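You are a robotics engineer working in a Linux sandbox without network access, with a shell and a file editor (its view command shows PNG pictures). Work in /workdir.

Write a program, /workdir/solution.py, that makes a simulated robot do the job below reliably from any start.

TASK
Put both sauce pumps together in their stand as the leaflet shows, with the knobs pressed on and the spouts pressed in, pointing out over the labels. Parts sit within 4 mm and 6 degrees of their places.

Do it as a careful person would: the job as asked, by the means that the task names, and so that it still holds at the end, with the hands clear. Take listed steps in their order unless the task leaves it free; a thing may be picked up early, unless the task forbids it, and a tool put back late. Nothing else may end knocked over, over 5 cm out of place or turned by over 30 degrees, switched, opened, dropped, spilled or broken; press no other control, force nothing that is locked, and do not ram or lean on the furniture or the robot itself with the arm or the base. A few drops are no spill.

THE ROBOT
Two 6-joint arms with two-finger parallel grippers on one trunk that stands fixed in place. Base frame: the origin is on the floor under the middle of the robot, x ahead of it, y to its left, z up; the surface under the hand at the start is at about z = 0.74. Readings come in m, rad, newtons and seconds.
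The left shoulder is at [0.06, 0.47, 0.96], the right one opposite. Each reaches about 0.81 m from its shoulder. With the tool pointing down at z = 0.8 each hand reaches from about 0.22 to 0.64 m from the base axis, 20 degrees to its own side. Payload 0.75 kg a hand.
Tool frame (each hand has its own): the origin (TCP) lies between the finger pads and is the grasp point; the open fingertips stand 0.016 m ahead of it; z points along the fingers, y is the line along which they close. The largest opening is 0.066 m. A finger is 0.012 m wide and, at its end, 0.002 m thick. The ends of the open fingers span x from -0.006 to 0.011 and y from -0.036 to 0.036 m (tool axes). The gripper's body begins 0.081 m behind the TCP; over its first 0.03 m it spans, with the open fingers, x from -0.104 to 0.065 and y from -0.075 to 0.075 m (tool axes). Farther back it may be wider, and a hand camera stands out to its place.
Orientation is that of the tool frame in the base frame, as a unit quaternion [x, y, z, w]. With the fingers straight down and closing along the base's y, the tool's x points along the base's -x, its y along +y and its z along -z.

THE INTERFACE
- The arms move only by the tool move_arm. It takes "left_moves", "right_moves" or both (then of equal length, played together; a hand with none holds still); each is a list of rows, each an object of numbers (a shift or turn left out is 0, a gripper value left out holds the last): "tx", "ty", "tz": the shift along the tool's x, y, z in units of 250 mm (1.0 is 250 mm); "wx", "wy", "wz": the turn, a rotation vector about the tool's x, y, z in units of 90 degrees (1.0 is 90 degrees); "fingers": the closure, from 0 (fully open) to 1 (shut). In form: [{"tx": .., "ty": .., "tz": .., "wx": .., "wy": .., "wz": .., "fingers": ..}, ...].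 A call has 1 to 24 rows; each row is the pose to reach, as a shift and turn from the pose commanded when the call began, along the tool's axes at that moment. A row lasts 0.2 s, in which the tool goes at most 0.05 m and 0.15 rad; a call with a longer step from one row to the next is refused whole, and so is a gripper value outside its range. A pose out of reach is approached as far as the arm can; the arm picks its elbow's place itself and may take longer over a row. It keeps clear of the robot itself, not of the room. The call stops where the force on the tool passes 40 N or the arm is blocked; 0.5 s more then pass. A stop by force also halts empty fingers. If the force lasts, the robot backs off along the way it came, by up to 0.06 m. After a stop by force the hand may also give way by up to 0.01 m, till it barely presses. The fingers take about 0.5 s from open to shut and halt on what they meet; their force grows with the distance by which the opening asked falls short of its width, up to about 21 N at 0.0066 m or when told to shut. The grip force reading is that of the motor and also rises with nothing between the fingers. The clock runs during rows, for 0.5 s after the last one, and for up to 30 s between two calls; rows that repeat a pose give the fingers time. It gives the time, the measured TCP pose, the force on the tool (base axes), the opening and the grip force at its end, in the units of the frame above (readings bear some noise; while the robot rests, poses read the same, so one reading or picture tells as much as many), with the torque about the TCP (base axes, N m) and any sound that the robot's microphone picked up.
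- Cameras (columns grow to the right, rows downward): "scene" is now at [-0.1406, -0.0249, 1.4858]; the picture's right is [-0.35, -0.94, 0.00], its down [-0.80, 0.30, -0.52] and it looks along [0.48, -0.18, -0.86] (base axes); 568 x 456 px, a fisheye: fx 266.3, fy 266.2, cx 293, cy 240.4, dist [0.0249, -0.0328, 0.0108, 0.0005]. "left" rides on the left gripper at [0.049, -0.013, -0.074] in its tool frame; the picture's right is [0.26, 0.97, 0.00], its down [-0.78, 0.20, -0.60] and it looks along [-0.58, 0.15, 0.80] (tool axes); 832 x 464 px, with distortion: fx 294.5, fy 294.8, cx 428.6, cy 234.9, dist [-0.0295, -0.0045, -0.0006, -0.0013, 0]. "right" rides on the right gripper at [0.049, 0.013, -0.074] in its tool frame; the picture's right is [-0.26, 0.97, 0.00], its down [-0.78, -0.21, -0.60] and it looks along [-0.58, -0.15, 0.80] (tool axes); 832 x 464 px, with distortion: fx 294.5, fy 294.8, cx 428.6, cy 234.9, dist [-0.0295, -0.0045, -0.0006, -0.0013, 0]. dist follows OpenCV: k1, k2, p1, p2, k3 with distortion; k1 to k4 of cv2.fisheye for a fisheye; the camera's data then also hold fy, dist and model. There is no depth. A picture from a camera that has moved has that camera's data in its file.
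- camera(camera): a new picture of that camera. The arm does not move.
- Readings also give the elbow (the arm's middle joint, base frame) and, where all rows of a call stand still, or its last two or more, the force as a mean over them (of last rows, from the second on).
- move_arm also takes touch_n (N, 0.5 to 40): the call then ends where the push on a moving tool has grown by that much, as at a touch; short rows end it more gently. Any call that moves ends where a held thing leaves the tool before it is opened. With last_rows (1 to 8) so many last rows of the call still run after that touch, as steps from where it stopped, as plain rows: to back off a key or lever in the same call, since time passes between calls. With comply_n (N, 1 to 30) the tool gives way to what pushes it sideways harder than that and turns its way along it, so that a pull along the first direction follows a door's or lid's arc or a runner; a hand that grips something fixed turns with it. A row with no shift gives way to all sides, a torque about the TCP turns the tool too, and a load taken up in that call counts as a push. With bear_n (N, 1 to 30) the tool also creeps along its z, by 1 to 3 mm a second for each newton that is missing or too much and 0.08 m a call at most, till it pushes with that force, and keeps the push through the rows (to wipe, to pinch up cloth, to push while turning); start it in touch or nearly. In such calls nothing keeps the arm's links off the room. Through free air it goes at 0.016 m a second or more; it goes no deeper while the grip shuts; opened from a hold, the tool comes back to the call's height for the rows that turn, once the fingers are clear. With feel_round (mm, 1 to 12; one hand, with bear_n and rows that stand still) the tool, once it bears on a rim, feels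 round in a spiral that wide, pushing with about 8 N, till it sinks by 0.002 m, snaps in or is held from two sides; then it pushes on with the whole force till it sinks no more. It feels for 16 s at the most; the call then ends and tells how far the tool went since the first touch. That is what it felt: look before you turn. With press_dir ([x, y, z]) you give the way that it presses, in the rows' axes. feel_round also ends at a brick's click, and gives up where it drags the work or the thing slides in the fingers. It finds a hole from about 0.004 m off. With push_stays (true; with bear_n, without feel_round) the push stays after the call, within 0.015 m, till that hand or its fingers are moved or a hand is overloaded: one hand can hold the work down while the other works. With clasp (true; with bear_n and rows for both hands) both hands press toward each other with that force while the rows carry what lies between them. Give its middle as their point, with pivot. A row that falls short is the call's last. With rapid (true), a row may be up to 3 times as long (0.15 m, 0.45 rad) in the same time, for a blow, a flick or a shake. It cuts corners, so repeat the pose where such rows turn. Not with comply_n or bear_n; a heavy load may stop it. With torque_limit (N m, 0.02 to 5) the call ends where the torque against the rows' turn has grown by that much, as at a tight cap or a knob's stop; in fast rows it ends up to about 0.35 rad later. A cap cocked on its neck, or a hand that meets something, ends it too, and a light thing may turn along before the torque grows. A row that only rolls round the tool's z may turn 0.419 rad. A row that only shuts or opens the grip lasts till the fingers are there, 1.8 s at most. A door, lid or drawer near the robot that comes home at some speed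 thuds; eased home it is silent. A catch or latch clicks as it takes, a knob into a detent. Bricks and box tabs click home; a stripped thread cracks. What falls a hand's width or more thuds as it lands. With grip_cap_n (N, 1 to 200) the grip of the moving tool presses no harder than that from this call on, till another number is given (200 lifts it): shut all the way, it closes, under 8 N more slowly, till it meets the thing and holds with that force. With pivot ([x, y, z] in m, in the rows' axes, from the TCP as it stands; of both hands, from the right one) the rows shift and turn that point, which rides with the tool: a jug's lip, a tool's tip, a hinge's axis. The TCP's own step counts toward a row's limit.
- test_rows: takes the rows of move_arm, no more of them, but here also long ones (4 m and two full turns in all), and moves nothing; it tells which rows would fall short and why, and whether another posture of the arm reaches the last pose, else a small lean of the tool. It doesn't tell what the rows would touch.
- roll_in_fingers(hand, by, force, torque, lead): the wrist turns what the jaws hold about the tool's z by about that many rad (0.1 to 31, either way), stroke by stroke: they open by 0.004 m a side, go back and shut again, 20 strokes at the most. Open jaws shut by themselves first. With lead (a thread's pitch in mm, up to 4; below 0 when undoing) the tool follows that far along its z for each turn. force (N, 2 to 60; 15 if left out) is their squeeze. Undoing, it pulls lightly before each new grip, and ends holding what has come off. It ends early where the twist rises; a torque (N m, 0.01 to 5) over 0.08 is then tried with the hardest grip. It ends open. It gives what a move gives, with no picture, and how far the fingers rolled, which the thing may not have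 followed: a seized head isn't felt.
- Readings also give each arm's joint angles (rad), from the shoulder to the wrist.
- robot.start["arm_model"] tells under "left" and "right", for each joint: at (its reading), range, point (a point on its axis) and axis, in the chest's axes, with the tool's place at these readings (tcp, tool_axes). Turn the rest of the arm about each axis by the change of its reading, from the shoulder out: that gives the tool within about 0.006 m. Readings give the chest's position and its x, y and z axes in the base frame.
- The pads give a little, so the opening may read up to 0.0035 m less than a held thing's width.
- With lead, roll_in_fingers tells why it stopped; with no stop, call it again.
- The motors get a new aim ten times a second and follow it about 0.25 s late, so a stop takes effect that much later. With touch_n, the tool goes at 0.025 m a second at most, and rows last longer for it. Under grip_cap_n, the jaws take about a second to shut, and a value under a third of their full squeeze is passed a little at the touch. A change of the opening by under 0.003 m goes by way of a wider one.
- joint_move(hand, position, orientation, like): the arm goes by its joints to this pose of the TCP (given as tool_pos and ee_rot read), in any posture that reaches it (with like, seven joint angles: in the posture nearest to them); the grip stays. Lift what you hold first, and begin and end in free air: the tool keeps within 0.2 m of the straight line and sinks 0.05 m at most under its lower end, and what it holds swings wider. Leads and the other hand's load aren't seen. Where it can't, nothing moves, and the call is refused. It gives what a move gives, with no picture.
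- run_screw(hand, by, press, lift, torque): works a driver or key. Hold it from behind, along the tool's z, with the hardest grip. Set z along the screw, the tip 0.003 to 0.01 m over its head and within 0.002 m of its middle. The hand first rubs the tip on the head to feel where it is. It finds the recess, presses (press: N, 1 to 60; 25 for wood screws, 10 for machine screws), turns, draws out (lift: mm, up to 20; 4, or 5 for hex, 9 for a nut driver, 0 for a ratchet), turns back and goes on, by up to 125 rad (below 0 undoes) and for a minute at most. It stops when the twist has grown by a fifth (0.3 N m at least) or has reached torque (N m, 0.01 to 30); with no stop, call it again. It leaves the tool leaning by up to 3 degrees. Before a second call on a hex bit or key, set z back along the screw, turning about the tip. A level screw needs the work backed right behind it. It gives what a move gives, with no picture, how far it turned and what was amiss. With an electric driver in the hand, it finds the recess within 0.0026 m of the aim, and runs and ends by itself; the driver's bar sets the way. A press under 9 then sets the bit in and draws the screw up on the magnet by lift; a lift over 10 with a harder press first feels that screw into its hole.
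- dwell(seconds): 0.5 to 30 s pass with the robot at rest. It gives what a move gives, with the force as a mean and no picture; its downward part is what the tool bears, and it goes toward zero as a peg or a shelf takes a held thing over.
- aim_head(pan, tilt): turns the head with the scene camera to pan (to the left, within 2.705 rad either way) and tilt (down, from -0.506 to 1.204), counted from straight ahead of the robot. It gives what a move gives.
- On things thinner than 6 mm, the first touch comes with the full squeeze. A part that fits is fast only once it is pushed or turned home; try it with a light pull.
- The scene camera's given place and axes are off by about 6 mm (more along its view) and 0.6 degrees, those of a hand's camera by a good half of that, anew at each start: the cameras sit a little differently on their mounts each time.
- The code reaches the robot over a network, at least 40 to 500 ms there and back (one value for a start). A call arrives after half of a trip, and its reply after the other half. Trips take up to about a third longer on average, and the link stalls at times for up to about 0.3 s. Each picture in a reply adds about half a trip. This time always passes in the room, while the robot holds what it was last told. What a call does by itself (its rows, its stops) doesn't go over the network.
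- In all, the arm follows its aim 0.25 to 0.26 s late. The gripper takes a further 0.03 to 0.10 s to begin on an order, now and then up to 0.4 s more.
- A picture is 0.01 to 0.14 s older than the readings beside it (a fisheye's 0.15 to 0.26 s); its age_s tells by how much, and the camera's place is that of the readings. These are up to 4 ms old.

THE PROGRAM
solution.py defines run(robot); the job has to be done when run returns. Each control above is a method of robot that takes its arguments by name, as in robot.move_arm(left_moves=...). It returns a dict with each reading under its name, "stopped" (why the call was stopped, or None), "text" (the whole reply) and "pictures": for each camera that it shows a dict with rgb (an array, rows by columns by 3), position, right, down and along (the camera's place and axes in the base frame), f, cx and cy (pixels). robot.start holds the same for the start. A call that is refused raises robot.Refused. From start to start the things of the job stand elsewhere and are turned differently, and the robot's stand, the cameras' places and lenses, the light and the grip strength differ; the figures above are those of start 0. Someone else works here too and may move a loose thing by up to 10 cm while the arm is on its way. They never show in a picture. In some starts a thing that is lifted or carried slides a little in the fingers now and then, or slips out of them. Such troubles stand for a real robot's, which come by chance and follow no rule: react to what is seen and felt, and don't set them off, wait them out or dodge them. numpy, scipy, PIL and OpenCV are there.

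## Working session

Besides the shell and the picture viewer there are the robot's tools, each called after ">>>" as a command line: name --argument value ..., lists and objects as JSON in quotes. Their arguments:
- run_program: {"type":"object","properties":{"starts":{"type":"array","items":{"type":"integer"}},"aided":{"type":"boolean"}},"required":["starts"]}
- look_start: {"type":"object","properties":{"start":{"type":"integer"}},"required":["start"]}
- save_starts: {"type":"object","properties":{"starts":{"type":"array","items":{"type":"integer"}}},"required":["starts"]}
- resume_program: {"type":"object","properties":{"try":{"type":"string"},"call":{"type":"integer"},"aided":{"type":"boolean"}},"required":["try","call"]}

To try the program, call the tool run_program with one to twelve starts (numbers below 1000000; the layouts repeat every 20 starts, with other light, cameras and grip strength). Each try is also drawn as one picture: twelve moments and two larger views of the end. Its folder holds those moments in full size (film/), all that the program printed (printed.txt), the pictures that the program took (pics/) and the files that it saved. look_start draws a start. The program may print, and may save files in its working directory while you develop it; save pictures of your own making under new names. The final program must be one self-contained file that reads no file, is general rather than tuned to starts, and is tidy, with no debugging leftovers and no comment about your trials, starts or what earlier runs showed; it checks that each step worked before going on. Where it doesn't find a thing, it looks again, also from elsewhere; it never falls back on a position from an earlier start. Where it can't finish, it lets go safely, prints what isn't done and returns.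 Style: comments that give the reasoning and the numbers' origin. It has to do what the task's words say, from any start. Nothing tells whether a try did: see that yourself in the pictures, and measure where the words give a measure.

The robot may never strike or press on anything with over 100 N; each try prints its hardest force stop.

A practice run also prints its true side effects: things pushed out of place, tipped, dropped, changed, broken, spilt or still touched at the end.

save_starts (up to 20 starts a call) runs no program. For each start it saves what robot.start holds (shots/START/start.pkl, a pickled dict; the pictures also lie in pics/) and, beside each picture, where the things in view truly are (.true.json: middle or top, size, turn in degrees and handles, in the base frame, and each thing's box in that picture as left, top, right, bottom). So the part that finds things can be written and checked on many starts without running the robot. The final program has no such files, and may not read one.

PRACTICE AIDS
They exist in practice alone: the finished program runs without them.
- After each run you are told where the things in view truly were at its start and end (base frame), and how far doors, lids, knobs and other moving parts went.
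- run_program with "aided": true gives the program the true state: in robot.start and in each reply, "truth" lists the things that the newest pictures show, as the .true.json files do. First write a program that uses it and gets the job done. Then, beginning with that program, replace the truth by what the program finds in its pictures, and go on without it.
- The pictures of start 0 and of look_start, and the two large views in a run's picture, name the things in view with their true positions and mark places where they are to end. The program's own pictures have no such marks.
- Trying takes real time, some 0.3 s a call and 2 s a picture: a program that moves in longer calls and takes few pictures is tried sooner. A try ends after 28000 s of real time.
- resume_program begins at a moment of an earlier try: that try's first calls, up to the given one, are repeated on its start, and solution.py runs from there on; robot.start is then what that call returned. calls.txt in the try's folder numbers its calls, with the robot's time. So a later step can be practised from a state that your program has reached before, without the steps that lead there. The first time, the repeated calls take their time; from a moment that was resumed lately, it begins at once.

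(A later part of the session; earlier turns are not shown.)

View /workdir/m1.png

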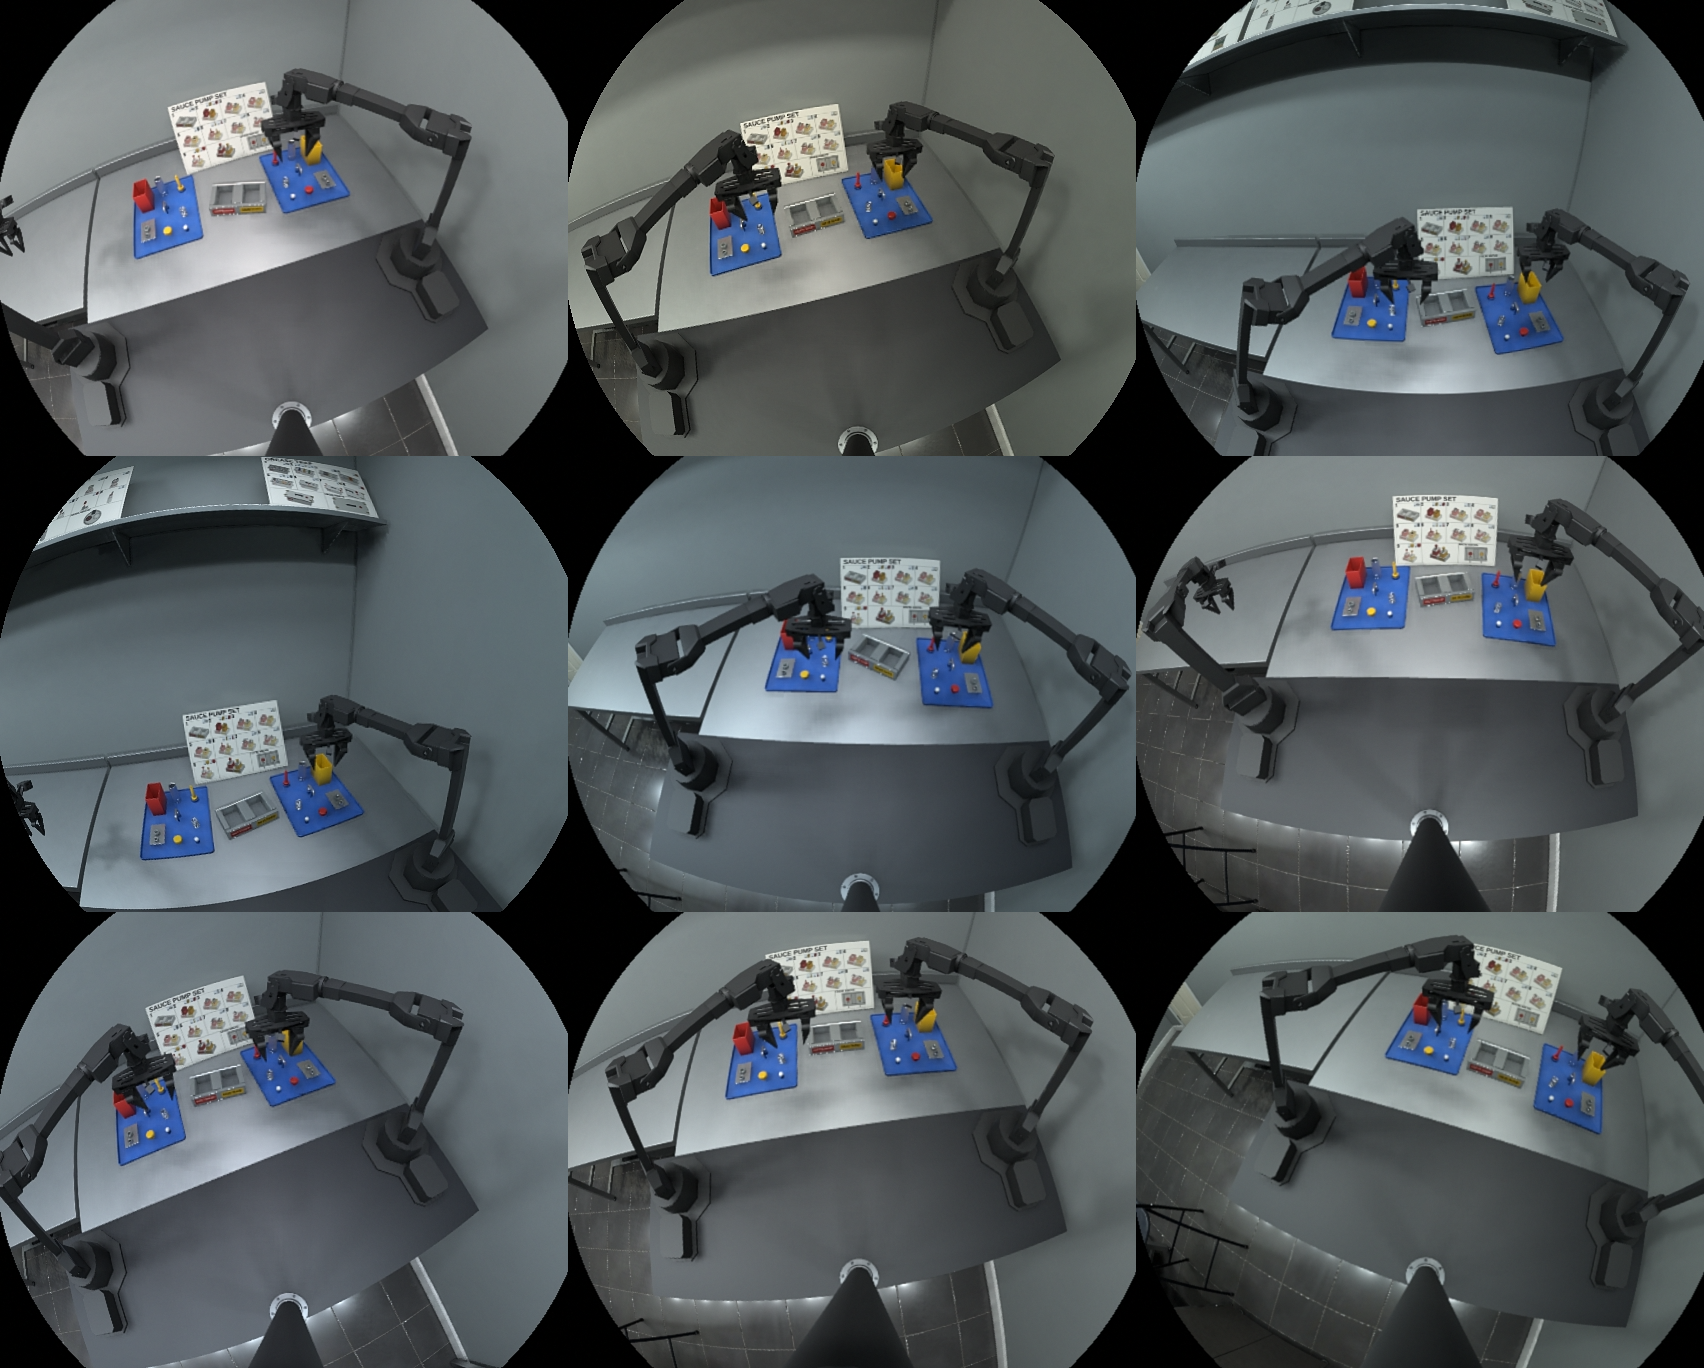

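```bash
cd /workdir; python3 -c "
import json,glob,pickle
for s in range(20):
    th={}
    for c in ['scene','right','left']:
        for t in json.load(open(f'shots/{s}/pics/000_{c}.true.json'))['things']:
            k=(t['name'],tuple(t['centre']))
            if k not in th: th[k]=t
    d=pickle.load(open(f'shots/{s}/start.pkl','rb'))
    print(s,[(k[0].replace('pump ',''),k[1][:2],th[k]['yaw']) for k in sorted(th) if 'jar' in k[0] or 'stand' in k[0] or 'piston' in k[0]], d['chest position'], d['left_tool_pos'],d['right_tool_pos'],d['head pan, tilt'])
"
```

```text
0 [('stand', (0.525, -0.061), -106.0), ('red jar', (0.66, 0.3), -90.0), ('red piston', (0.675, -0.25), -90.0), ('yellow jar', (0.66, -0.4), -90.0), ('yellow piston', (0.675, 0.15), -90.0)] [0.0, -0.0001, 0.96] [0.3649, 0.6672, 1.0559] [0.3619, -0.2083, 1.0503] [-0.356, 1.028]
1 [('stand', (0.546, -0.052), -85.0), ('red jar', (0.645, 0.307), -87.0), ('red piston', (0.661, -0.256), -89.0), ('yellow jar', (0.65, -0.407), -89.0), ('yellow piston', (0.669, 0.159), -87.0)] [-0.0, 0.0001, 0.96] [0.3411, 0.09, 1.0386] [0.4164, -0.2849, 1.0035] [-0.286, 0.935]
2 [('stand', (0.557, -0.049), -79.0), ('red jar', (0.66, 0.3), -90.0), ('red piston', (0.618, -0.238), -84.0), ('yellow jar', (0.618, -0.389), -84.0), ('yellow piston', (0.675, 0.15), -90.0)] [-0.0, -0.0001, 0.9601] [0.3475, 0.0592, 1.031] [0.4305, -0.3064, 1.0226] [0.003, 0.593]
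3 [('stand', (0.529, -0.056), -75.0), ('red jar', (0.653, 0.284), -90.0), ('red piston', (0.655, -0.245), -87.0), ('yellow jar', (0.649, -0.396), -87.0), ('yellow piston', (0.667, 0.134), -90.0)] [-0.0001, -0.0, 0.96] [0.3653, 0.6624, 0.9615] [0.4456, -0.3067, 1.0138] [-0.319, 0.447]
4 [('stand', (0.571, -0.053), -119.0), ('red jar', (0.66, 0.3), -90.0), ('red piston', (0.629, -0.264), -92.0), ('yellow jar', (0.609, -0.413), -92.0), ('yellow piston', (0.675, 0.15), -90.0)] [-0.0, 0.0001, 0.9599] [0.3343, 0.1122, 1.0201] [0.3546, -0.2201, 1.0429] [0.017, 0.963]
5 [('stand', (0.592, -0.041), -78.0), ('red jar', (0.66, 0.3), -90.0), ('red piston', (0.641, -0.247), -95.0), ('yellow jar', (0.614, -0.395), -95.0), ('yellow piston', (0.675, 0.15), -90.0)] [-0.0001, -0.0001, 0.9602] [0.3583, 0.674, 0.9837] [0.3448, -0.2362, 1.0602] [0.028, 1.169]
6 [('stand', (0.572, -0.059), -98.0), ('red jar', (0.654, 0.309), -91.0), ('red piston', (0.665, -0.251), -88.0), ('yellow jar', (0.655, -0.401), -88.0), ('yellow piston', (0.667, 0.158), -91.0)] [0.0001, 0.0, 0.9601] [0.3375, 0.1028, 1.0307] [0.3534, -0.2223, 1.0269] [-0.429, 1.08]
7 [('stand', (0.6, -0.038), -91.0), ('red jar', (0.657, 0.316), -91.0), ('red piston', (0.661, -0.245), -91.0), ('yellow jar', (0.643, -0.395), -91.0), ('yellow piston', (0.669, 0.165), -91.0)] [-0.0, -0.0002, 0.9601] [0.3421, 0.085, 1.0233] [0.3631, -0.2054, 1.0303] [-0.15, 1.196]
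8 [('stand', (0.506, -0.03), -93.0), ('red jar', (0.66, 0.3), -90.0), ('red piston', (0.64, -0.241), -92.0), ('yellow jar', (0.62, -0.391), -92.0), ('yellow piston', (0.675, 0.15), -90.0)] [0.0, 0.0, 0.9599] [0.3352, 0.1112, 1.0399] [0.3482, -0.2311, 1.0582] [0.321, 1.201]
9 [('stand', (0.572, -0.045), -77.0), ('red jar', (0.66, 0.3), -90.0), ('red piston', (0.652, -0.262), -87.0), ('yellow jar', (0.646, -0.412), -87.0), ('yellow piston', (0.675, 0.15), -90.0)] [-0.0, -0.0001, 0.96] [0.3465, 0.0621, 0.9996] [0.3928, -0.2432, 1.0449] [0.117, 1.201]
10 [('stand', (0.497, -0.036), -95.0), ('red jar', (0.65, 0.302), -90.0), ('red piston', (0.661, -0.248), -97.0), ('yellow jar', (0.629, -0.395), -97.0), ('yellow piston', (0.666, 0.153), -90.0)] [0.0001, 0.0, 0.9601] [0.3397, 0.0937, 1.0053] [0.2937, -0.197, 1.0951] [0.026, 0.511]
11 [('stand', (0.515, -0.065), -77.0), ('red jar', (0.651, 0.312), -90.0), ('red piston', (0.675, -0.25), -90.0), ('yellow jar', (0.66, -0.4), -90.0), ('yellow piston', (0.666, 0.162), -90.0)] [0.0001, -0.0, 0.9601] [0.3387, 0.0972, 0.9689] [0.4171, -0.3295, 1.047] [0.194, 0.892]
12 [('stand', (0.514, -0.06), -107.0), ('red jar', (0.66, 0.3), -90.0), ('red piston', (0.641, -0.266), -90.0), ('yellow jar', (0.626, -0.416), -90.0), ('yellow piston', (0.675, 0.15), -90.0)] [-0.0, -0.0001, 0.96] [0.2787, 0.074, 1.0639] [0.3524, -0.2715, 1.0177] [0.072, 1.082]
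13 [('stand', (0.606, -0.063), -93.0), ('red jar', (0.651, 0.295), -90.0), ('red piston', (0.623, -0.251), -85.0), ('yellow jar', (0.622, -0.402), -85.0), ('yellow piston', (0.665, 0.145), -90.0)] [0.0, 0.0, 0.96] [0.3432, 0.0803, 1.0025] [0.351, -0.2267, 1.0737] [0.286, 1.066]
14 [('stand', (0.521, -0.047), -114.0), ('red jar', (0.66, 0.3), -90.0), ('red piston', (0.654, -0.253), -93.0), ('yellow jar', (0.632, -0.402), -93.0), ('yellow piston', (0.675, 0.15), -90.0)] [-0.0, -0.0, 0.9601] [0.3422, 0.0854, 1.0011] [0.3499, -0.2267, 1.047] [0.309, 0.733]
15 [('stand', (0.583, -0.064), -104.0), ('red jar', (0.66, 0.3), -90.0), ('red piston', (0.667, -0.249), -88.0), ('yellow jar', (0.657, -0.4), -88.0), ('yellow piston', (0.675, 0.15), -90.0)] [-0.0001, 0.0001, 0.96] [0.2808, 0.0675, 1.06] [0.4088, -0.3294, 1.0837] [0.276, 0.625]
16 [('stand', (0.538, -0.062), -77.0), ('red jar', (0.657, 0.303), -91.0), ('red piston', (0.655, -0.254), -92.0), ('yellow jar', (0.635, -0.404), -92.0), ('yellow piston', (0.669, 0.152), -91.0)] [0.0, 0.0001, 0.96] [0.2761, 0.0856, 1.0745] [0.3507, -0.2251, 1.0476] [-0.112, 0.731]
17 [('stand', (0.519, -0.05), -69.0), ('red jar', (0.66, 0.3), -90.0), ('red piston', (0.675, -0.25), -90.0), ('yellow jar', (0.66, -0.4), -90.0), ('yellow piston', (0.675, 0.15), -90.0)] [0.0002, -0.0001, 0.9601] [0.3484, 0.0511, 0.9682] [0.3685, -0.1956, 1.0191] [0.239, 0.6]
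18 [('stand', (0.597, -0.048), -112.0), ('red jar', (0.66, 0.3), -90.0), ('red piston', (0.647, -0.241), -90.0), ('yellow jar', (0.633, -0.391), -90.0), ('yellow piston', (0.675, 0.15), -90.0)] [-0.0001, 0.0001, 0.9599] [0.3464, 0.0631, 0.9681] [0.3884, -0.3033, 0.9988] [0.326, 0.878]
19 [('stand', (0.607, -0.045), -74.0), ('red jar', (0.66, 0.3), -90.0), ('red piston', (0.66, -0.25), -92.0), ('yellow jar', (0.64, -0.399), -92.0), ('yellow piston', (0.675, 0.15), -90.0)] [0.0001, 0.0001, 0.96] [0.3386, 0.0966, 0.9692] [0.314, -0.162, 1.0454] [0.201, 0.824]
```

>>> look_start --start 5

```text
t: 0.0
left_tool_pos: [0.3583, 0.674, 0.9837]
left_ee_rot: [-0.002, 1.0, -0.007, -0.012]
left_ft_force: [0.0, -0.8, 0.0]
left_moment: [-0.02, 0.0, -0.01]
left_finger_gap: 0.0659
left_grip_force: 0.1
left_joint angles: [-0.599, 0.056, 0.0, 1.761, -0.003, 1.354, -0.595]
left_elbow: [0.1224, 0.5119, 1.2555]
right_tool_pos: [0.3448, -0.2362, 1.0602]
right_ee_rot: [-0.001, 1.0, -0.004, -0.005]
right_ft_force: [0.1, -0.2, -0.2]
right_moment: [0.04, 0.0, 0.01]
right_finger_gap: 0.0659
right_grip_force: 0.0
right_joint angles: [0.688, 0.04, 0.0, 1.524, 0.0, 1.593, 0.686]
right_elbow: [0.1141, -0.426, 1.2547]
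chest position: [-0.0001, -0.0001, 0.9602]
chest axes: [[1.0, 0.0004, 0.0], [-0.0004, 1.0, 0.0], [0.0, 0.0, 1.0]]
head pan, tilt: [0.028, 1.169]
pictures: runs/002_start5/pics/000_scene.png, runs/002_start5/pics/000_right.png, runs/002_start5/pics/000_left.png
```

View /workdir/runs/002_start5/pics/000_right.png

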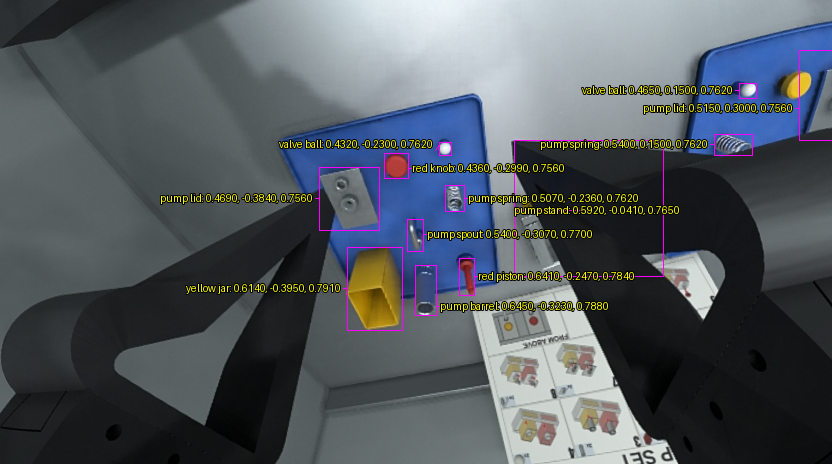

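View /workdir/shots/2/pics/000_left.png

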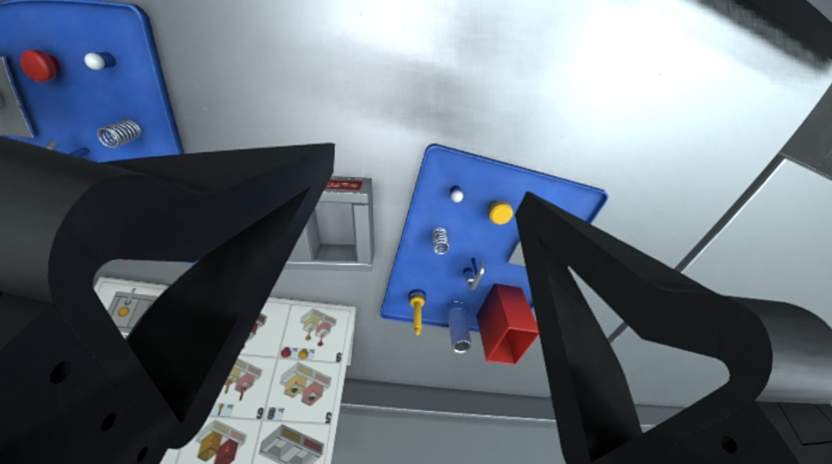

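```bash
mkdir -p /workdir/dev && cd /workdir && cat > dev/base.py <<'EOF'
import numpy as np, cv2, pickle, json, time
from scipy.spatial.transform import Rotation as Rot
np.set_printoptions(precision=4, suppress=True, linewidth=200)
DOWN = np.diag([-1., 1., -1.])
def Rz(d): return Rot.from_euler('z', d, degrees=True).as_matrix()
def Ry(d): return Rot.from_euler('y', d, degrees=True).as_matrix()
def Rx(d): return Rot.from_euler('x', d, degrees=True).as_matrix()
LOG = []
def keep(tag, r):
    LOG.append((tag, r))
def flush():
    pickle.dump(LOG, open('log.pkl', 'wb'))
EOF
cat > dev/e1.py <<'EOF'
def run(robot):
    keep('start', robot.start)
    print(robot.start.get('truth'))
    def jm(h, p, R):
        try:
            r = robot.joint_move(hand=h, position=list(map(float,p)), orientation=Rot.from_matrix(R).as_quat().tolist())
        except robot.Refused as e:
            print('refused', p, e); return
        print(h, p, r['text'])
        keep('jm', r)
        c = robot.camera(camera=h)
        keep('cam', c)
        return c
    jm('right', [0.50,-0.10,1.02], Rz(0)@Ry(-20)@DOWN)
    c=jm('right', [0.60,-0.10,0.98], Rz(10)@Ry(-20)@DOWN)
    print(c.keys(), c['text'])
    jm('right', [0.64,-0.10,0.98], Rz(10)@Ry(-50)@DOWN)
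    jm('right', [0.64,-0.02,0.98], Rz(10)@Ry(-50)@DOWN)
    jm('right', [0.64,-0.02,0.90], Rz(10)@Ry(-50)@DOWN)
    jm('right', [0.64,-0.12,0.90], Rz(10)@Ry(-50)@DOWN)
    jm('right', [0.52,-0.06,0.90], Rz(0)@DOWN)
    jm('right', [0.45,-0.06,0.84], Rz(0)@Ry(-20)@DOWN)
    jm('right', [0.45,-0.25,0.90], Rz(0)@DOWN)
    jm('right', [0.50,-0.26,0.84], Rz(0)@DOWN)
    jm('right', [0.50,-0.38,0.84], Rz(0)@DOWN)
    jm('right', [0.57,-0.32,0.87], Rz(0)@DOWN)
    jm('right', [0.66,-0.32,0.90], Rz(0)@DOWN)
    flush()
EOF
cat dev/base.py dev/e1.py > solution.py
```

```text
(no output)
```

>>> run_program --starts '[0]' --aided true

```text
start 0: the program crashed; ended at 2 s after 3 calls; force stops 0; side effects: none; picture: runs/003_start0/film.png
truly, at the start (base frame, m): pump stand middle [0.525, -0.061, 0.765], turned -106.0 degrees; red jar middle [0.66, 0.3, 0.791], turned -90.0 degrees; pump barrel middle [0.685, 0.225, 0.788], turned -90.0 degrees; valve ball middle [0.465, 0.15, 0.762], turned -90.0 degrees; pump spring middle [0.54, 0.15, 0.762], turned -90.0 degrees; red piston middle [0.675, -0.25, 0.784], turned -90.0 degrees; pump lid middle [0.515, 0.3, 0.756], turned -90.0 degrees; yellow jar middle [0.66, -0.4, 0.791], turned -90.0 degrees; pump barrel middle [0.685, -0.325, 0.788], turned -90.0 degrees; valve ball middle [0.465, -0.25, 0.762], turned -90.0 degrees; pump spring middle [0.54, -0.25, 0.762], turned -90.0 degrees; yellow piston middle [0.675, 0.15, 0.784], turned -90.0 degrees; pump lid middle [0.515, -0.4, 0.756], turned -90.0 degrees; pump spout middle [0.579, 0.218, 0.77], turned -90.0 degrees; red knob middle [0.475, -0.318, 0.756], turned -90.0 degrees; pump spout middle [0.579, -0.318, 0.77], turned -90.0 degrees
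truly, at the end (base frame, m): pump stand middle [0.525, -0.061, 0.765], turned -106.0 degrees; red jar middle [0.66, 0.3, 0.791], turned -90.0 degrees; pump barrel middle [0.685, 0.225, 0.788], turned -90.0 degrees; valve ball middle [0.465, 0.15, 0.762], turned -90.0 degrees; pump spring middle [0.54, 0.15, 0.762], turned -90.0 degrees; red piston middle [0.675, -0.25, 0.784], turned -90.0 degrees; pump lid middle [0.515, 0.3, 0.756], turned -90.0 degrees; yellow jar middle [0.66, -0.4, 0.791], turned -90.0 degrees; pump barrel middle [0.685, -0.325, 0.788], turned -90.0 degrees; valve ball middle [0.465, -0.25, 0.762], turned -90.0 degrees; pump spring middle [0.54, -0.25, 0.762], turned -90.0 degrees; yellow piston middle [0.675, 0.15, 0.784], turned -90.0 degrees; pump lid middle [0.515, -0.4, 0.756], turned -90.0 degrees; pump spout middle [0.579, 0.218, 0.77], turned -90.0 degrees; red knob middle [0.475, -0.318, 0.756], turned -90.0 degrees; pump spout middle [0.579, -0.318, 0.77], turned -90.0 degrees
low jar', 'centre': [0.66, -0.4, 0.791], 'size': [0.056, 0.09, 0.095], 'yaw': -90.0, 'tilt': 0, 'foot_top_z': [0.744, 0.839]}, {'name': 'pump barrel', 'centre': [0.685, -0.325, 0.788], 'size': [0.032, 0.03, 0.088], 'yaw': -90.0, 'tilt': 0, 'foot_top_z': [0.744, 0.832]}, {'name': 'valve ball', 'centre': [0.465, -0.25, 0.762], 'size': [0.016, 0.016, 0.016], 'yaw': -90.0, 'tilt': 0, 'foot_top_z': [0.754, 0.77]}, {'name': 'pump spring', 'centre': [0.54, -0.25, 0.762], 'size': [0.023, 0.022, 0.036], 'yaw': -90.0, 'tilt': 0, 'foot_top_z': [0.744, 0.78]}, {'name': 'yellow piston', 'centre': [0.675, 0.15, 0.784], 'size': [0.024, 0.024, 0.081], 'yaw': -90.0, 'tilt': 0, 'foot_top_z': [0.744, 0.825]}, {'name': 'pump lid', 'centre': [0.515, -0.4, 0.756], 'size': [0.059, 0.093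, 0.025], 'yaw': -90.0, 'tilt': 0, 'foot_top_z': [0.744, 0.769]}, {'name': 'pump spout', 'centre': [0.579, 0.218, 0.77], 'size': [0.015, 0.057, 0.048], 'yaw': -90.0, 'tilt': 1, 'foot_top_z': [0.746, 0.795]}, {'name': 'red knob', 'centre': [0.475, -0.318, 0.756], 'size': [0.032, 0.032, 0.025], 'yaw': -90.0, 'tilt': 0, 'foot_top_z': [0.744, 0.769]}, {'name': 'pump spout', 'centre': [0.579, -0.318, 0.77], 'size': [0.015, 0.057, 0.048], 'yaw': -90.0, 'tilt': 1, 'foot_top_z': [0.746, 0.795]}]
right [0.5, -0.1, 1.02] t: 1.6
left_tool_pos: [0.365, 0.6674, 1.0559]
left_ee_rot: [-0.002, 1.0, -0.007, -0.012]
left_ft_force: [0.3, -0.4, 0.2]
left_moment: [-0.01, 0.04, -0.03]
left_finger_gap: 0.0659
left_grip_force: 0.1
left_joint angles: [-0.572, 0.031, 0.0, 1.546, -0.002, 1.592, -0.571]
left_elbow: [0.1191, 0.5068, 1.2589]
right_tool_pos: [0.4976, -0.1026, 1.0104]
right_ee_rot: [-0.003, 0.987, -0.008, 0.162]
right_ft_force: [-4.5, -4.6, -1.5]
right_moment: [-0.02, 0.12, -0.03]
right_finger_gap: 0.0661
right_grip_force: 0.1
right_joint angles: [0.78, 0.648, 0.0, 0.803, -0.239, 1.47, 0.773]
right_elbow: [0.2212, -0.3072, 1.1641]
chest position: [0.0, -0.0001, 0.96]
chest axes: [[1.0, 0.0, 0.0], [0.0, 1.0, 0.0], [0.0, 0.0, 1.0]]
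head pan, tilt: [-0.356, 1.028]
refused [0.6, -0.1, 0.98] it found no way there; nothing moved
Traceback (most recent call last):
  File "solution.py", line 28, in run
    print(c.keys(), c['text'])
          ^^^^^^
AttributeError: 'NoneType' object has no attribute 'keys'
```

```bash
cd /workdir && cat runs/003_start0/calls.txt; ls runs/003_start0; cat >> dev/base.py <<'EOF'
SH = {'left': np.array([0.06, 0.47, 0.96]), 'right': np.array([0.06, -0.47, 0.96])}
def tool_R(az, lean, roll=0):
    return Rz(az) @ Ry(-lean) @ DOWN @ Rz(roll)
def azim(h, p):
    return np.degrees(np.arctan2(p[1]-SH[h][1], p[0]-SH[h][0]))
def ik(h, p, R):
    w = np.asarray(p) - 0.2*R[:, 2] - SH[h]
    r = np.hypot(w[0], w[1]); d = np.hypot(r, w[2])
    L1, L2 = 0.3059, 0.3
    c = (d*d - L1*L1 - L2*L2)/(2*L1*L2)
    if c > 1: return None
    e = np.arccos(c)
    a1 = np.arctan2(r, w[2]) - np.arctan2(L2*np.sin(e), L1+L2*np.cos(e))
    q1 = np.arctan2(w[1], w[0]); q2 = a1-0.1974; q4 = e+0.1974
    F = Rot.from_euler('ZY', [q1, q2+q4]).as_matrix()
    M = F.T @ R
    q6 = np.arccos(np.clip(M[2,2],-1,1)); q5 = np.arctan2(M[1,2], M[0,2]); q7 = np.arctan2(M[2,1], -M[2,0])
    return np.array([q1, q2, q4, q5, q6, q7]), d
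def fk(model, q):
    R = np.eye(3); t = np.zeros(3)
    for i in range(7):
        ax = np.array(model['axis'][i], float)
        if not ax.any(): continue
        Ri = Rot.from_rotvec(ax/np.linalg.norm(ax)*(q[i]-model['at'][i])).as_matrix(); pt = np.array(model['point'][i])
        t = t + R @ (pt - Ri @ pt); R = R @ Ri
    return R @ np.array(model['tcp']) + t + [0, 0, 0.96], R @ np.array(model['tool_axes']).T
EOF
cat > /tmp/t.py <<'EOF'
exec(open('/workdir/dev/base.py').read())
d=pickle.load(open('/workdir/shots/0/start.pkl','rb'))
print(ik('right',d['right_tool_pos'],Rot.from_quat(d['right_ee_rot']).as_matrix()), d['right_joint angles'])
print(ik('left',d['left_tool_pos'],Rot.from_quat(d['left_ee_rot']).as_matrix()), d['left_joint angles'])
print(ik('right',[0.4976, -0.1026, 1.0104],Rot.from_quat([-0.003, 0.987, -0.008, 0.162]).as_matrix()))
p,R=fk(d['arm_model']['right'],[0.78, 0.648, 0.0, 0.803, -0.239, 1.47, 0.773]); print(p,Rot.from_matrix(R).as_quat())
# leaflet from the scene pictures
def ray(c,u,v):
    K=np.array([[c['f'],0,c['cx']],[0,c['fy'],c['cy']],[0,0,1]])
    if c['model']=='fisheye': n=cv2.fisheye.undistortPoints(np.array([[[u,v]]],float),K,np.array(c['dist']))[0,0]
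    else: n=cv2.undistortPoints(np.array([[[u,v]]],float),K,np.array(c['dist']))[0,0]
    r=n[0]*c['right']+n[1]*c['down']+c['along']; return c['position'],r/np.linalg.norm(r)
d=pickle.load(open('/workdir/shots/5/start.pkl','rb'))
c=d['pictures']['scene']
for u,v in [(1396-1136,566-456),(1495-1136,566-456)]:
    o,r=ray(c,u,v); print(o+r*(0.745-o[2])/r[2])
for u,v in [(1393-1136,495-456),(1497-1136,497-456)]:
    o,r=ray(c,u,v); print(o+r*(0.86-o[0])/r[0])
EOF
python3 /tmp/t.py
```

```text
1 1.6 s joint_move
2 1.7 s camera
calls.txt
film
film.png
pics
printed.txt
solution.py
(array([ 0.7147,  0.1438,  1.4203, -0.001 ,  1.5916,  0.7107]), np.float64(0.49614003555586644)) [0.714, 0.145, 0.0, 1.419, -0.002, 1.592, 0.71]
(array([ 0.5743,  0.0298,  1.5485, -0.0005,  1.5922,  0.5703]), np.float64(0.4728433369117224)) [-0.572, 0.031, 0.0, 1.546, 0.0, 1.592, -0.571]
(array([ 0.781 ,  0.6452,  0.8043, -0.239 ,  1.4702,  0.7724]), np.float64(0.5782183389974493))
[ 0.498  -0.103   1.0098] [-0.002   0.9868 -0.0084  0.1619]
[0.7559 0.1653 0.745 ]
[ 0.7808 -0.2565  0.745 ]
[0.86   0.1647 1.0342]
[ 0.86   -0.2266  1.0427]
```

```bash
cd /workdir && cat > dev/e1.py <<'EOF'
def run(robot):
    keep('start', robot.start)
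    def jm(h, p, R):
        print('ik', ik(h,p,R))
        try:
            r = robot.joint_move(hand=h, position=list(map(float,p)), orientation=Rot.from_matrix(R).as_quat().tolist())
        except robot.Refused as e:
            print('refused', p, e); return
        print(h, p, r[h+'_tool_pos'], r[h+'_joint angles'], r[h+'_ft_force'])
        keep('jm', r)
        c = robot.camera(camera=h)
        keep('cam', c)
        return c
    jm('right', [0.62,-0.13,0.98], tool_R(20,50))
    jm('right', [0.66,-0.16,0.98], tool_R(10,55))
    jm('right', [0.66,-0.05,0.98], tool_R(20,60))
    jm('right', [0.66,-0.05,0.88], tool_R(20,60))
    jm('right', [0.68,-0.16,0.88], tool_R(10,60))
    jm('right', [0.50,-0.10,0.90], tool_R(30,10))
    jm('right', [0.45,-0.08,0.82], tool_R(10,20))
    jm('right', [0.45,-0.25,0.90], tool_R(0,0))
    jm('right', [0.50,-0.26,0.83], tool_R(0,0))
    jm('right', [0.50,-0.38,0.83], tool_R(0,0))
    jm('right', [0.57,-0.32,0.87], tool_R(0,0))
    jm('right', [0.66,-0.32,0.90], tool_R(0,10))
    jm('right', [0.60,-0.32,0.88], tool_R(0,40))
    jm('right', [0.45,-0.32,0.83], tool_R(0,45))
    jm('right', [0.40,-0.28,0.78], tool_R(0,50))
    jm('left', [0.45,0.25,1.0], tool_R(-30,20))
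    jm('left', [0.66,0.08,0.98], tool_R(-20,60))
    jm('left', [0.66,0.08,0.88], tool_R(-20,60))
    flush()
EOF
cat dev/base.py dev/e1.py > solution.py
```

```text
(no output)
```

>>> run_program --starts '[0]' --aided true

```text
start 0: the program ran to its end; ended at 33 s after 36 calls; force stops 0; side effects: none; picture: runs/004_start0/film.png
truly, at the start (base frame, m): pump stand middle [0.525, -0.061, 0.765], turned -106.0 degrees; red jar middle [0.66, 0.3, 0.791], turned -90.0 degrees; pump barrel middle [0.685, 0.225, 0.788], turned -90.0 degrees; valve ball middle [0.465, 0.15, 0.762], turned -90.0 degrees; pump spring middle [0.54, 0.15, 0.762], turned -90.0 degrees; red piston middle [0.675, -0.25, 0.784], turned -90.0 degrees; pump lid middle [0.515, 0.3, 0.756], turned -90.0 degrees; yellow jar middle [0.66, -0.4, 0.791], turned -90.0 degrees; pump barrel middle [0.685, -0.325, 0.788], turned -90.0 degrees; valve ball middle [0.465, -0.25, 0.762], turned -90.0 degrees; pump spring middle [0.54, -0.25, 0.762], turned -90.0 degrees; yellow piston middle [0.675, 0.15, 0.784], turned -90.0 degrees; pump lid middle [0.515, -0.4, 0.756], turned -90.0 degrees; pump spout middle [0.579, 0.218, 0.77], turned -90.0 degrees; red knob middle [0.475, -0.318, 0.756], turned -90.0 degrees; pump spout middle [0.579, -0.318, 0.77], turned -90.0 degrees
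truly, at the end (base frame, m): pump stand middle [0.525, -0.061, 0.765], turned -106.0 degrees; red jar middle [0.66, 0.3, 0.791], turned -90.0 degrees; pump barrel middle [0.685, 0.225, 0.788], turned -90.0 degrees; pump spring middle [0.54, 0.15, 0.762], turned -90.0 degrees; red piston middle [0.675, -0.25, 0.784], turned -90.0 degrees; pump lid middle [0.515, 0.3, 0.756], turned -90.0 degrees; yellow jar middle [0.66, -0.4, 0.791], turned -90.0 degrees; pump barrel middle [0.685, -0.325, 0.788], turned -90.0 degrees; valve ball middle [0.465, -0.25, 0.762], turned -90.0 degrees; pump spring middle [0.54, -0.25, 0.762], turned -90.0 degrees; yellow piston middle [0.675, 0.15, 0.784], turned -90.0 degrees; pump lid middle [0.515, -0.4, 0.756], turned -90.0 degrees; pump spout middle [0.579, 0.218, 0.77], turned -90.0 degrees; red knob middle [0.475, -0.318, 0.756], turned -90.0 degrees; pump spout middle [0.579, -0.318, 0.77], turned -90.0 degrees; yellow knob middle [0.475, 0.218, 0.756], turned -90.0 degrees
082,  0.8743]), np.float64(0.4993672317425349))
right [0.45, -0.08, 0.82] [0.4531, -0.0849, 0.8076] [0.853, 0.71, 0.0, 1.391, -0.304, 0.808, 0.857] [6.0, 5.0, 2.1]
ik (array([0.5136, 0.3931, 1.5679, 0.    , 1.1806, 0.5136]), np.float64(0.46914816422959604))
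right [0.45, -0.25, 0.9] [0.4506, -0.2525, 0.8859] [0.51, 0.428, 0.0, 1.566, -0.005, 1.175, 0.511] [3.4, 1.7, -0.8]
ik (array([0.4453, 0.6161, 1.4408, 0.    , 1.0847, 0.4453]), np.float64(0.49254441424099005))
right [0.5, -0.26, 0.83] [0.4941, -0.2642, 0.8231] [0.445, 0.623, 0.0, 1.457, -0.002, 1.087, 0.443] [-4.2, -2.3, 0.9]
ik (array([0.2018, 0.5049, 1.6424, 0.    , 0.9943, 0.2018]), np.float64(0.45453272709454046))
right [0.5, -0.38, 0.83] [0.4964, -0.3831, 0.8157] [0.197, 0.541, 0.0, 1.637, 0.0, 0.998, 0.202] [4.8, 2.1, -1.3]
ik (array([0.2861, 0.714 , 1.1179, 0.    , 1.3098, 0.2861]), np.float64(0.5428627819255986))
right [0.57, -0.32, 0.87] [0.5658, -0.3215, 0.8614] [0.286, 0.721, 0.0, 1.136, 0.0, 1.302, 0.279] [-5.3, -1.3, -0.6]
ik (array([ 0.2594,  1.013 ,  0.4607, -0.0447,  1.4992,  0.2588]), np.float64(0.6006571828319743))
right [0.66, -0.32, 0.9] [0.6568, -0.3197, 0.8896] [0.26, 1.026, 0.0, 0.469, -0.04, 1.501, 0.262] [-8.7, -2.7, -1.2]
ik (array([ 0.3496,  0.4684,  1.6942, -0.6349,  0.3803,  0.8723]), np.float64(0.44400952031223406))
right [0.6, -0.32, 0.88] [0.5965, -0.3215, 0.8602] [0.349, 0.504, 0.0, 1.693, -0.625, 0.382, 0.864] [4.7, 1.7, -2.3]
ik (array([ 0.5429,  0.2811,  2.3389, -2.0122,  0.416 ,  2.4509]), np.float64(0.29055427980533705))
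right [0.45, -0.32, 0.83] [0.4473, -0.3215, 0.8191] [0.541, 0.311, 0.0, 2.335, 1.122, -0.414, -0.684] [1.8, 1.3, -2.3]
ik (array([ 0.7939,  0.477 ,  2.4104, -2.1512,  0.7119,  2.8636]), np.float64(0.2713618393186267))
right [0.4, -0.28, 0.78] [0.4004, -0.2793, 0.779] [0.792, 0.48, 0.0, 2.403, 0.998, -0.702, -0.283] [0.8, 1.7, 2.5]
ik (array([-0.5118,  0.0896,  1.7011, -0.0048,  1.0018,  0.0137]), np.float64(0.4425825198999452))
left [0.45, 0.25, 1.0] [0.449, 0.2505, 0.9981] [0.513, 0.094, 0.0, 1.7, 0.0, 1.007, -0.01] [0.7, 0.6, 1.5]
ik (array([-0.6476,  0.7755,  0.9702,  0.6314,  0.4462, -0.7358]), np.float64(0.5612322583128047))
left [0.66, 0.08, 0.98] [0.657, 0.0818, 0.966] [0.648, 0.785, 0.0, 0.981, -0.616, 0.459, 0.719] [-4.8, 3.4, 1.0]
ik (array([-0.6476,  0.9031,  1.0741,  1.0927,  0.291 , -1.2276]), np.float64(0.5486179433548365))
left [0.66, 0.08, 0.88] [0.6588, 0.0805, 0.8735] [0.649, 0.915, 0.0, 1.068, -1.065, 0.3, 1.203] [0.6, -0.5, 0.6]
```

```bash
cd /workdir && ls runs/004_start0 runs/004_start0/pics; cat > dev/mont.py <<'EOF'
import sys, cv2, numpy as np
# usage: mont.py out cols rot scale files...
out, cols, rot, sc = sys.argv[1], int(sys.argv[2]), int(sys.argv[3]), float(sys.argv[4])
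ims=[]
for f in sys.argv[5:]:
    im=cv2.imread(f)
    if rot: im=im[::-1,::-1]
    im=cv2.resize(im,None,fx=sc,fy=sc,interpolation=cv2.INTER_CUBIC if sc>1 else cv2.INTER_AREA)
    cv2.putText(im,f.split('/')[-1],(5,18),0,0.6,(0,255,0),1)
    ims.append(im)
h=max(i.shape[0] for i in ims); w=max(i.shape[1] for i in ims)
ims=[cv2.copyMakeBorder(i,0,h-i.shape[0],0,w-i.shape[1],0) for i in ims]
while len(ims)%cols: ims.append(np.zeros_like(ims[0]))
cv2.imwrite(out,np.vstack([np.hstack(ims[i:i+cols]) for i in range(0,len(ims),cols)]))
EOF
P=runs/004_start0/pics; python3 dev/mont.py m1.png 2 1 1 $(ls $P/*_right.png | sed -n 1,6p)
```

```text
runs/004_start0:
calls.txt
film
film.png
log.pkl
pics
printed.txt
solution.py

runs/004_start0/pics:
000_left.json
000_left.png
000_right.json
000_right.png
000_scene.json
000_scene.png
002_right.json
002_right.png
004_right.json
004_right.png
006_right.json
006_right.png
009_right.json
009_right.png
011_right.json
011_right.png
014_right.json
014_right.png
016_right.json
016_right.png
018_right.json
018_right.png
020_right.json
020_right.png
023_right.json
023_right.png
025_right.json
025_right.png
027_right.json
027_right.png
030_right.json
030_right.png
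032_right.json
032_right.png
034_right.json
034_right.png
037_left.json
037_left.png
039_left.json
039_left.png
041_left.json
041_left.png
```

View /workdir/m1.png

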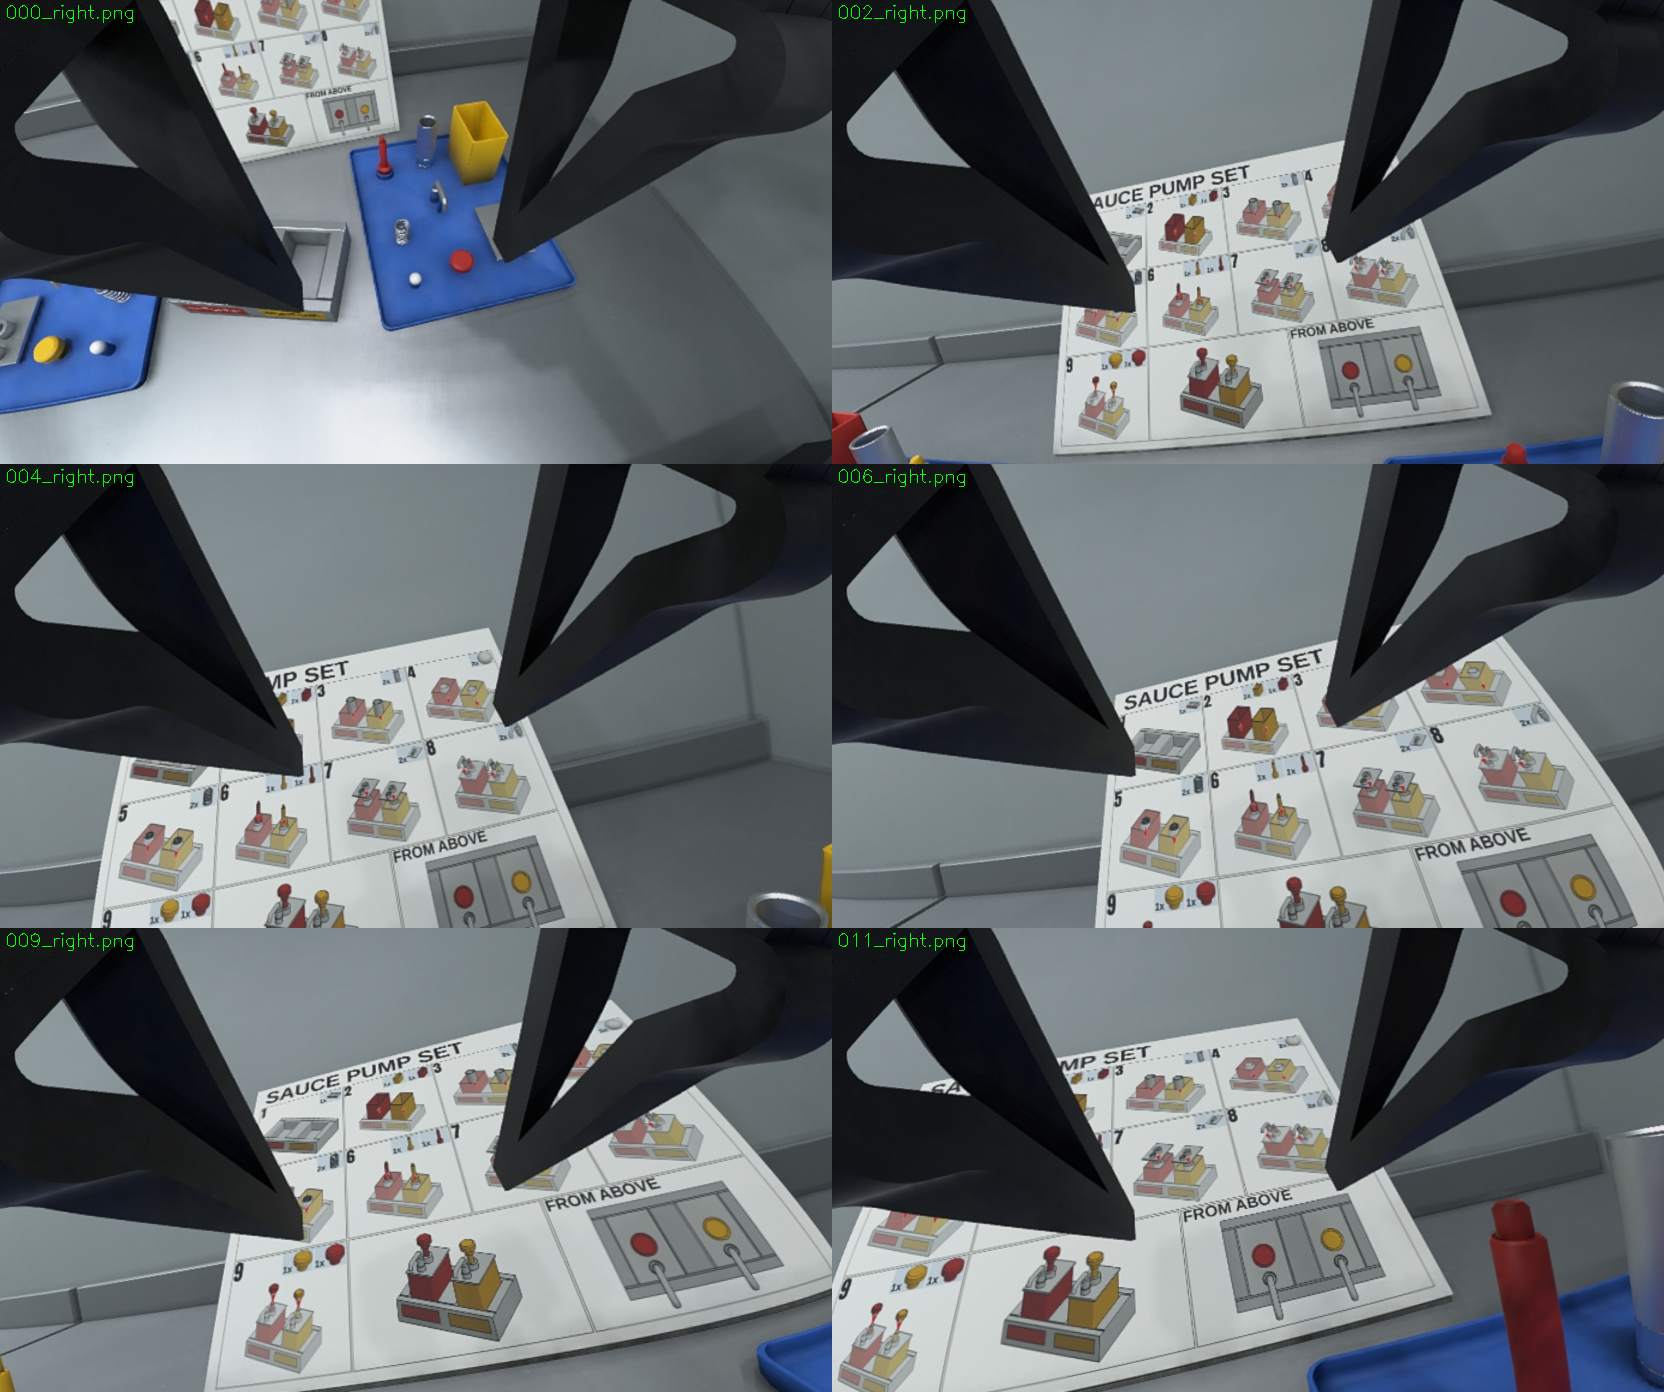

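```bash
cd /workdir && P=runs/004_start0/pics; python3 -c "
import cv2,numpy as np
a=cv2.imread('$P/009_right.png')[::-1,::-1][60:464,190:832]
b=cv2.imread('$P/006_right.png')[::-1,::-1][150:464,250:832]
a=cv2.resize(a,None,fx=2.5,fy=2.5,interpolation=cv2.INTER_CUBIC); b=cv2.resize(b,(a.shape[1],int(b.shape[0]*a.shape[1]/b.shape[1])),interpolation=cv2.INTER_CUBIC)
cv2.imwrite('m1.png',np.vstack([b,a]))
"; python3 dev/mont.py m2.png 2 1 1 $(ls $P/*_right.png | sed -n 7,16p)
```

```text
(no output)
```

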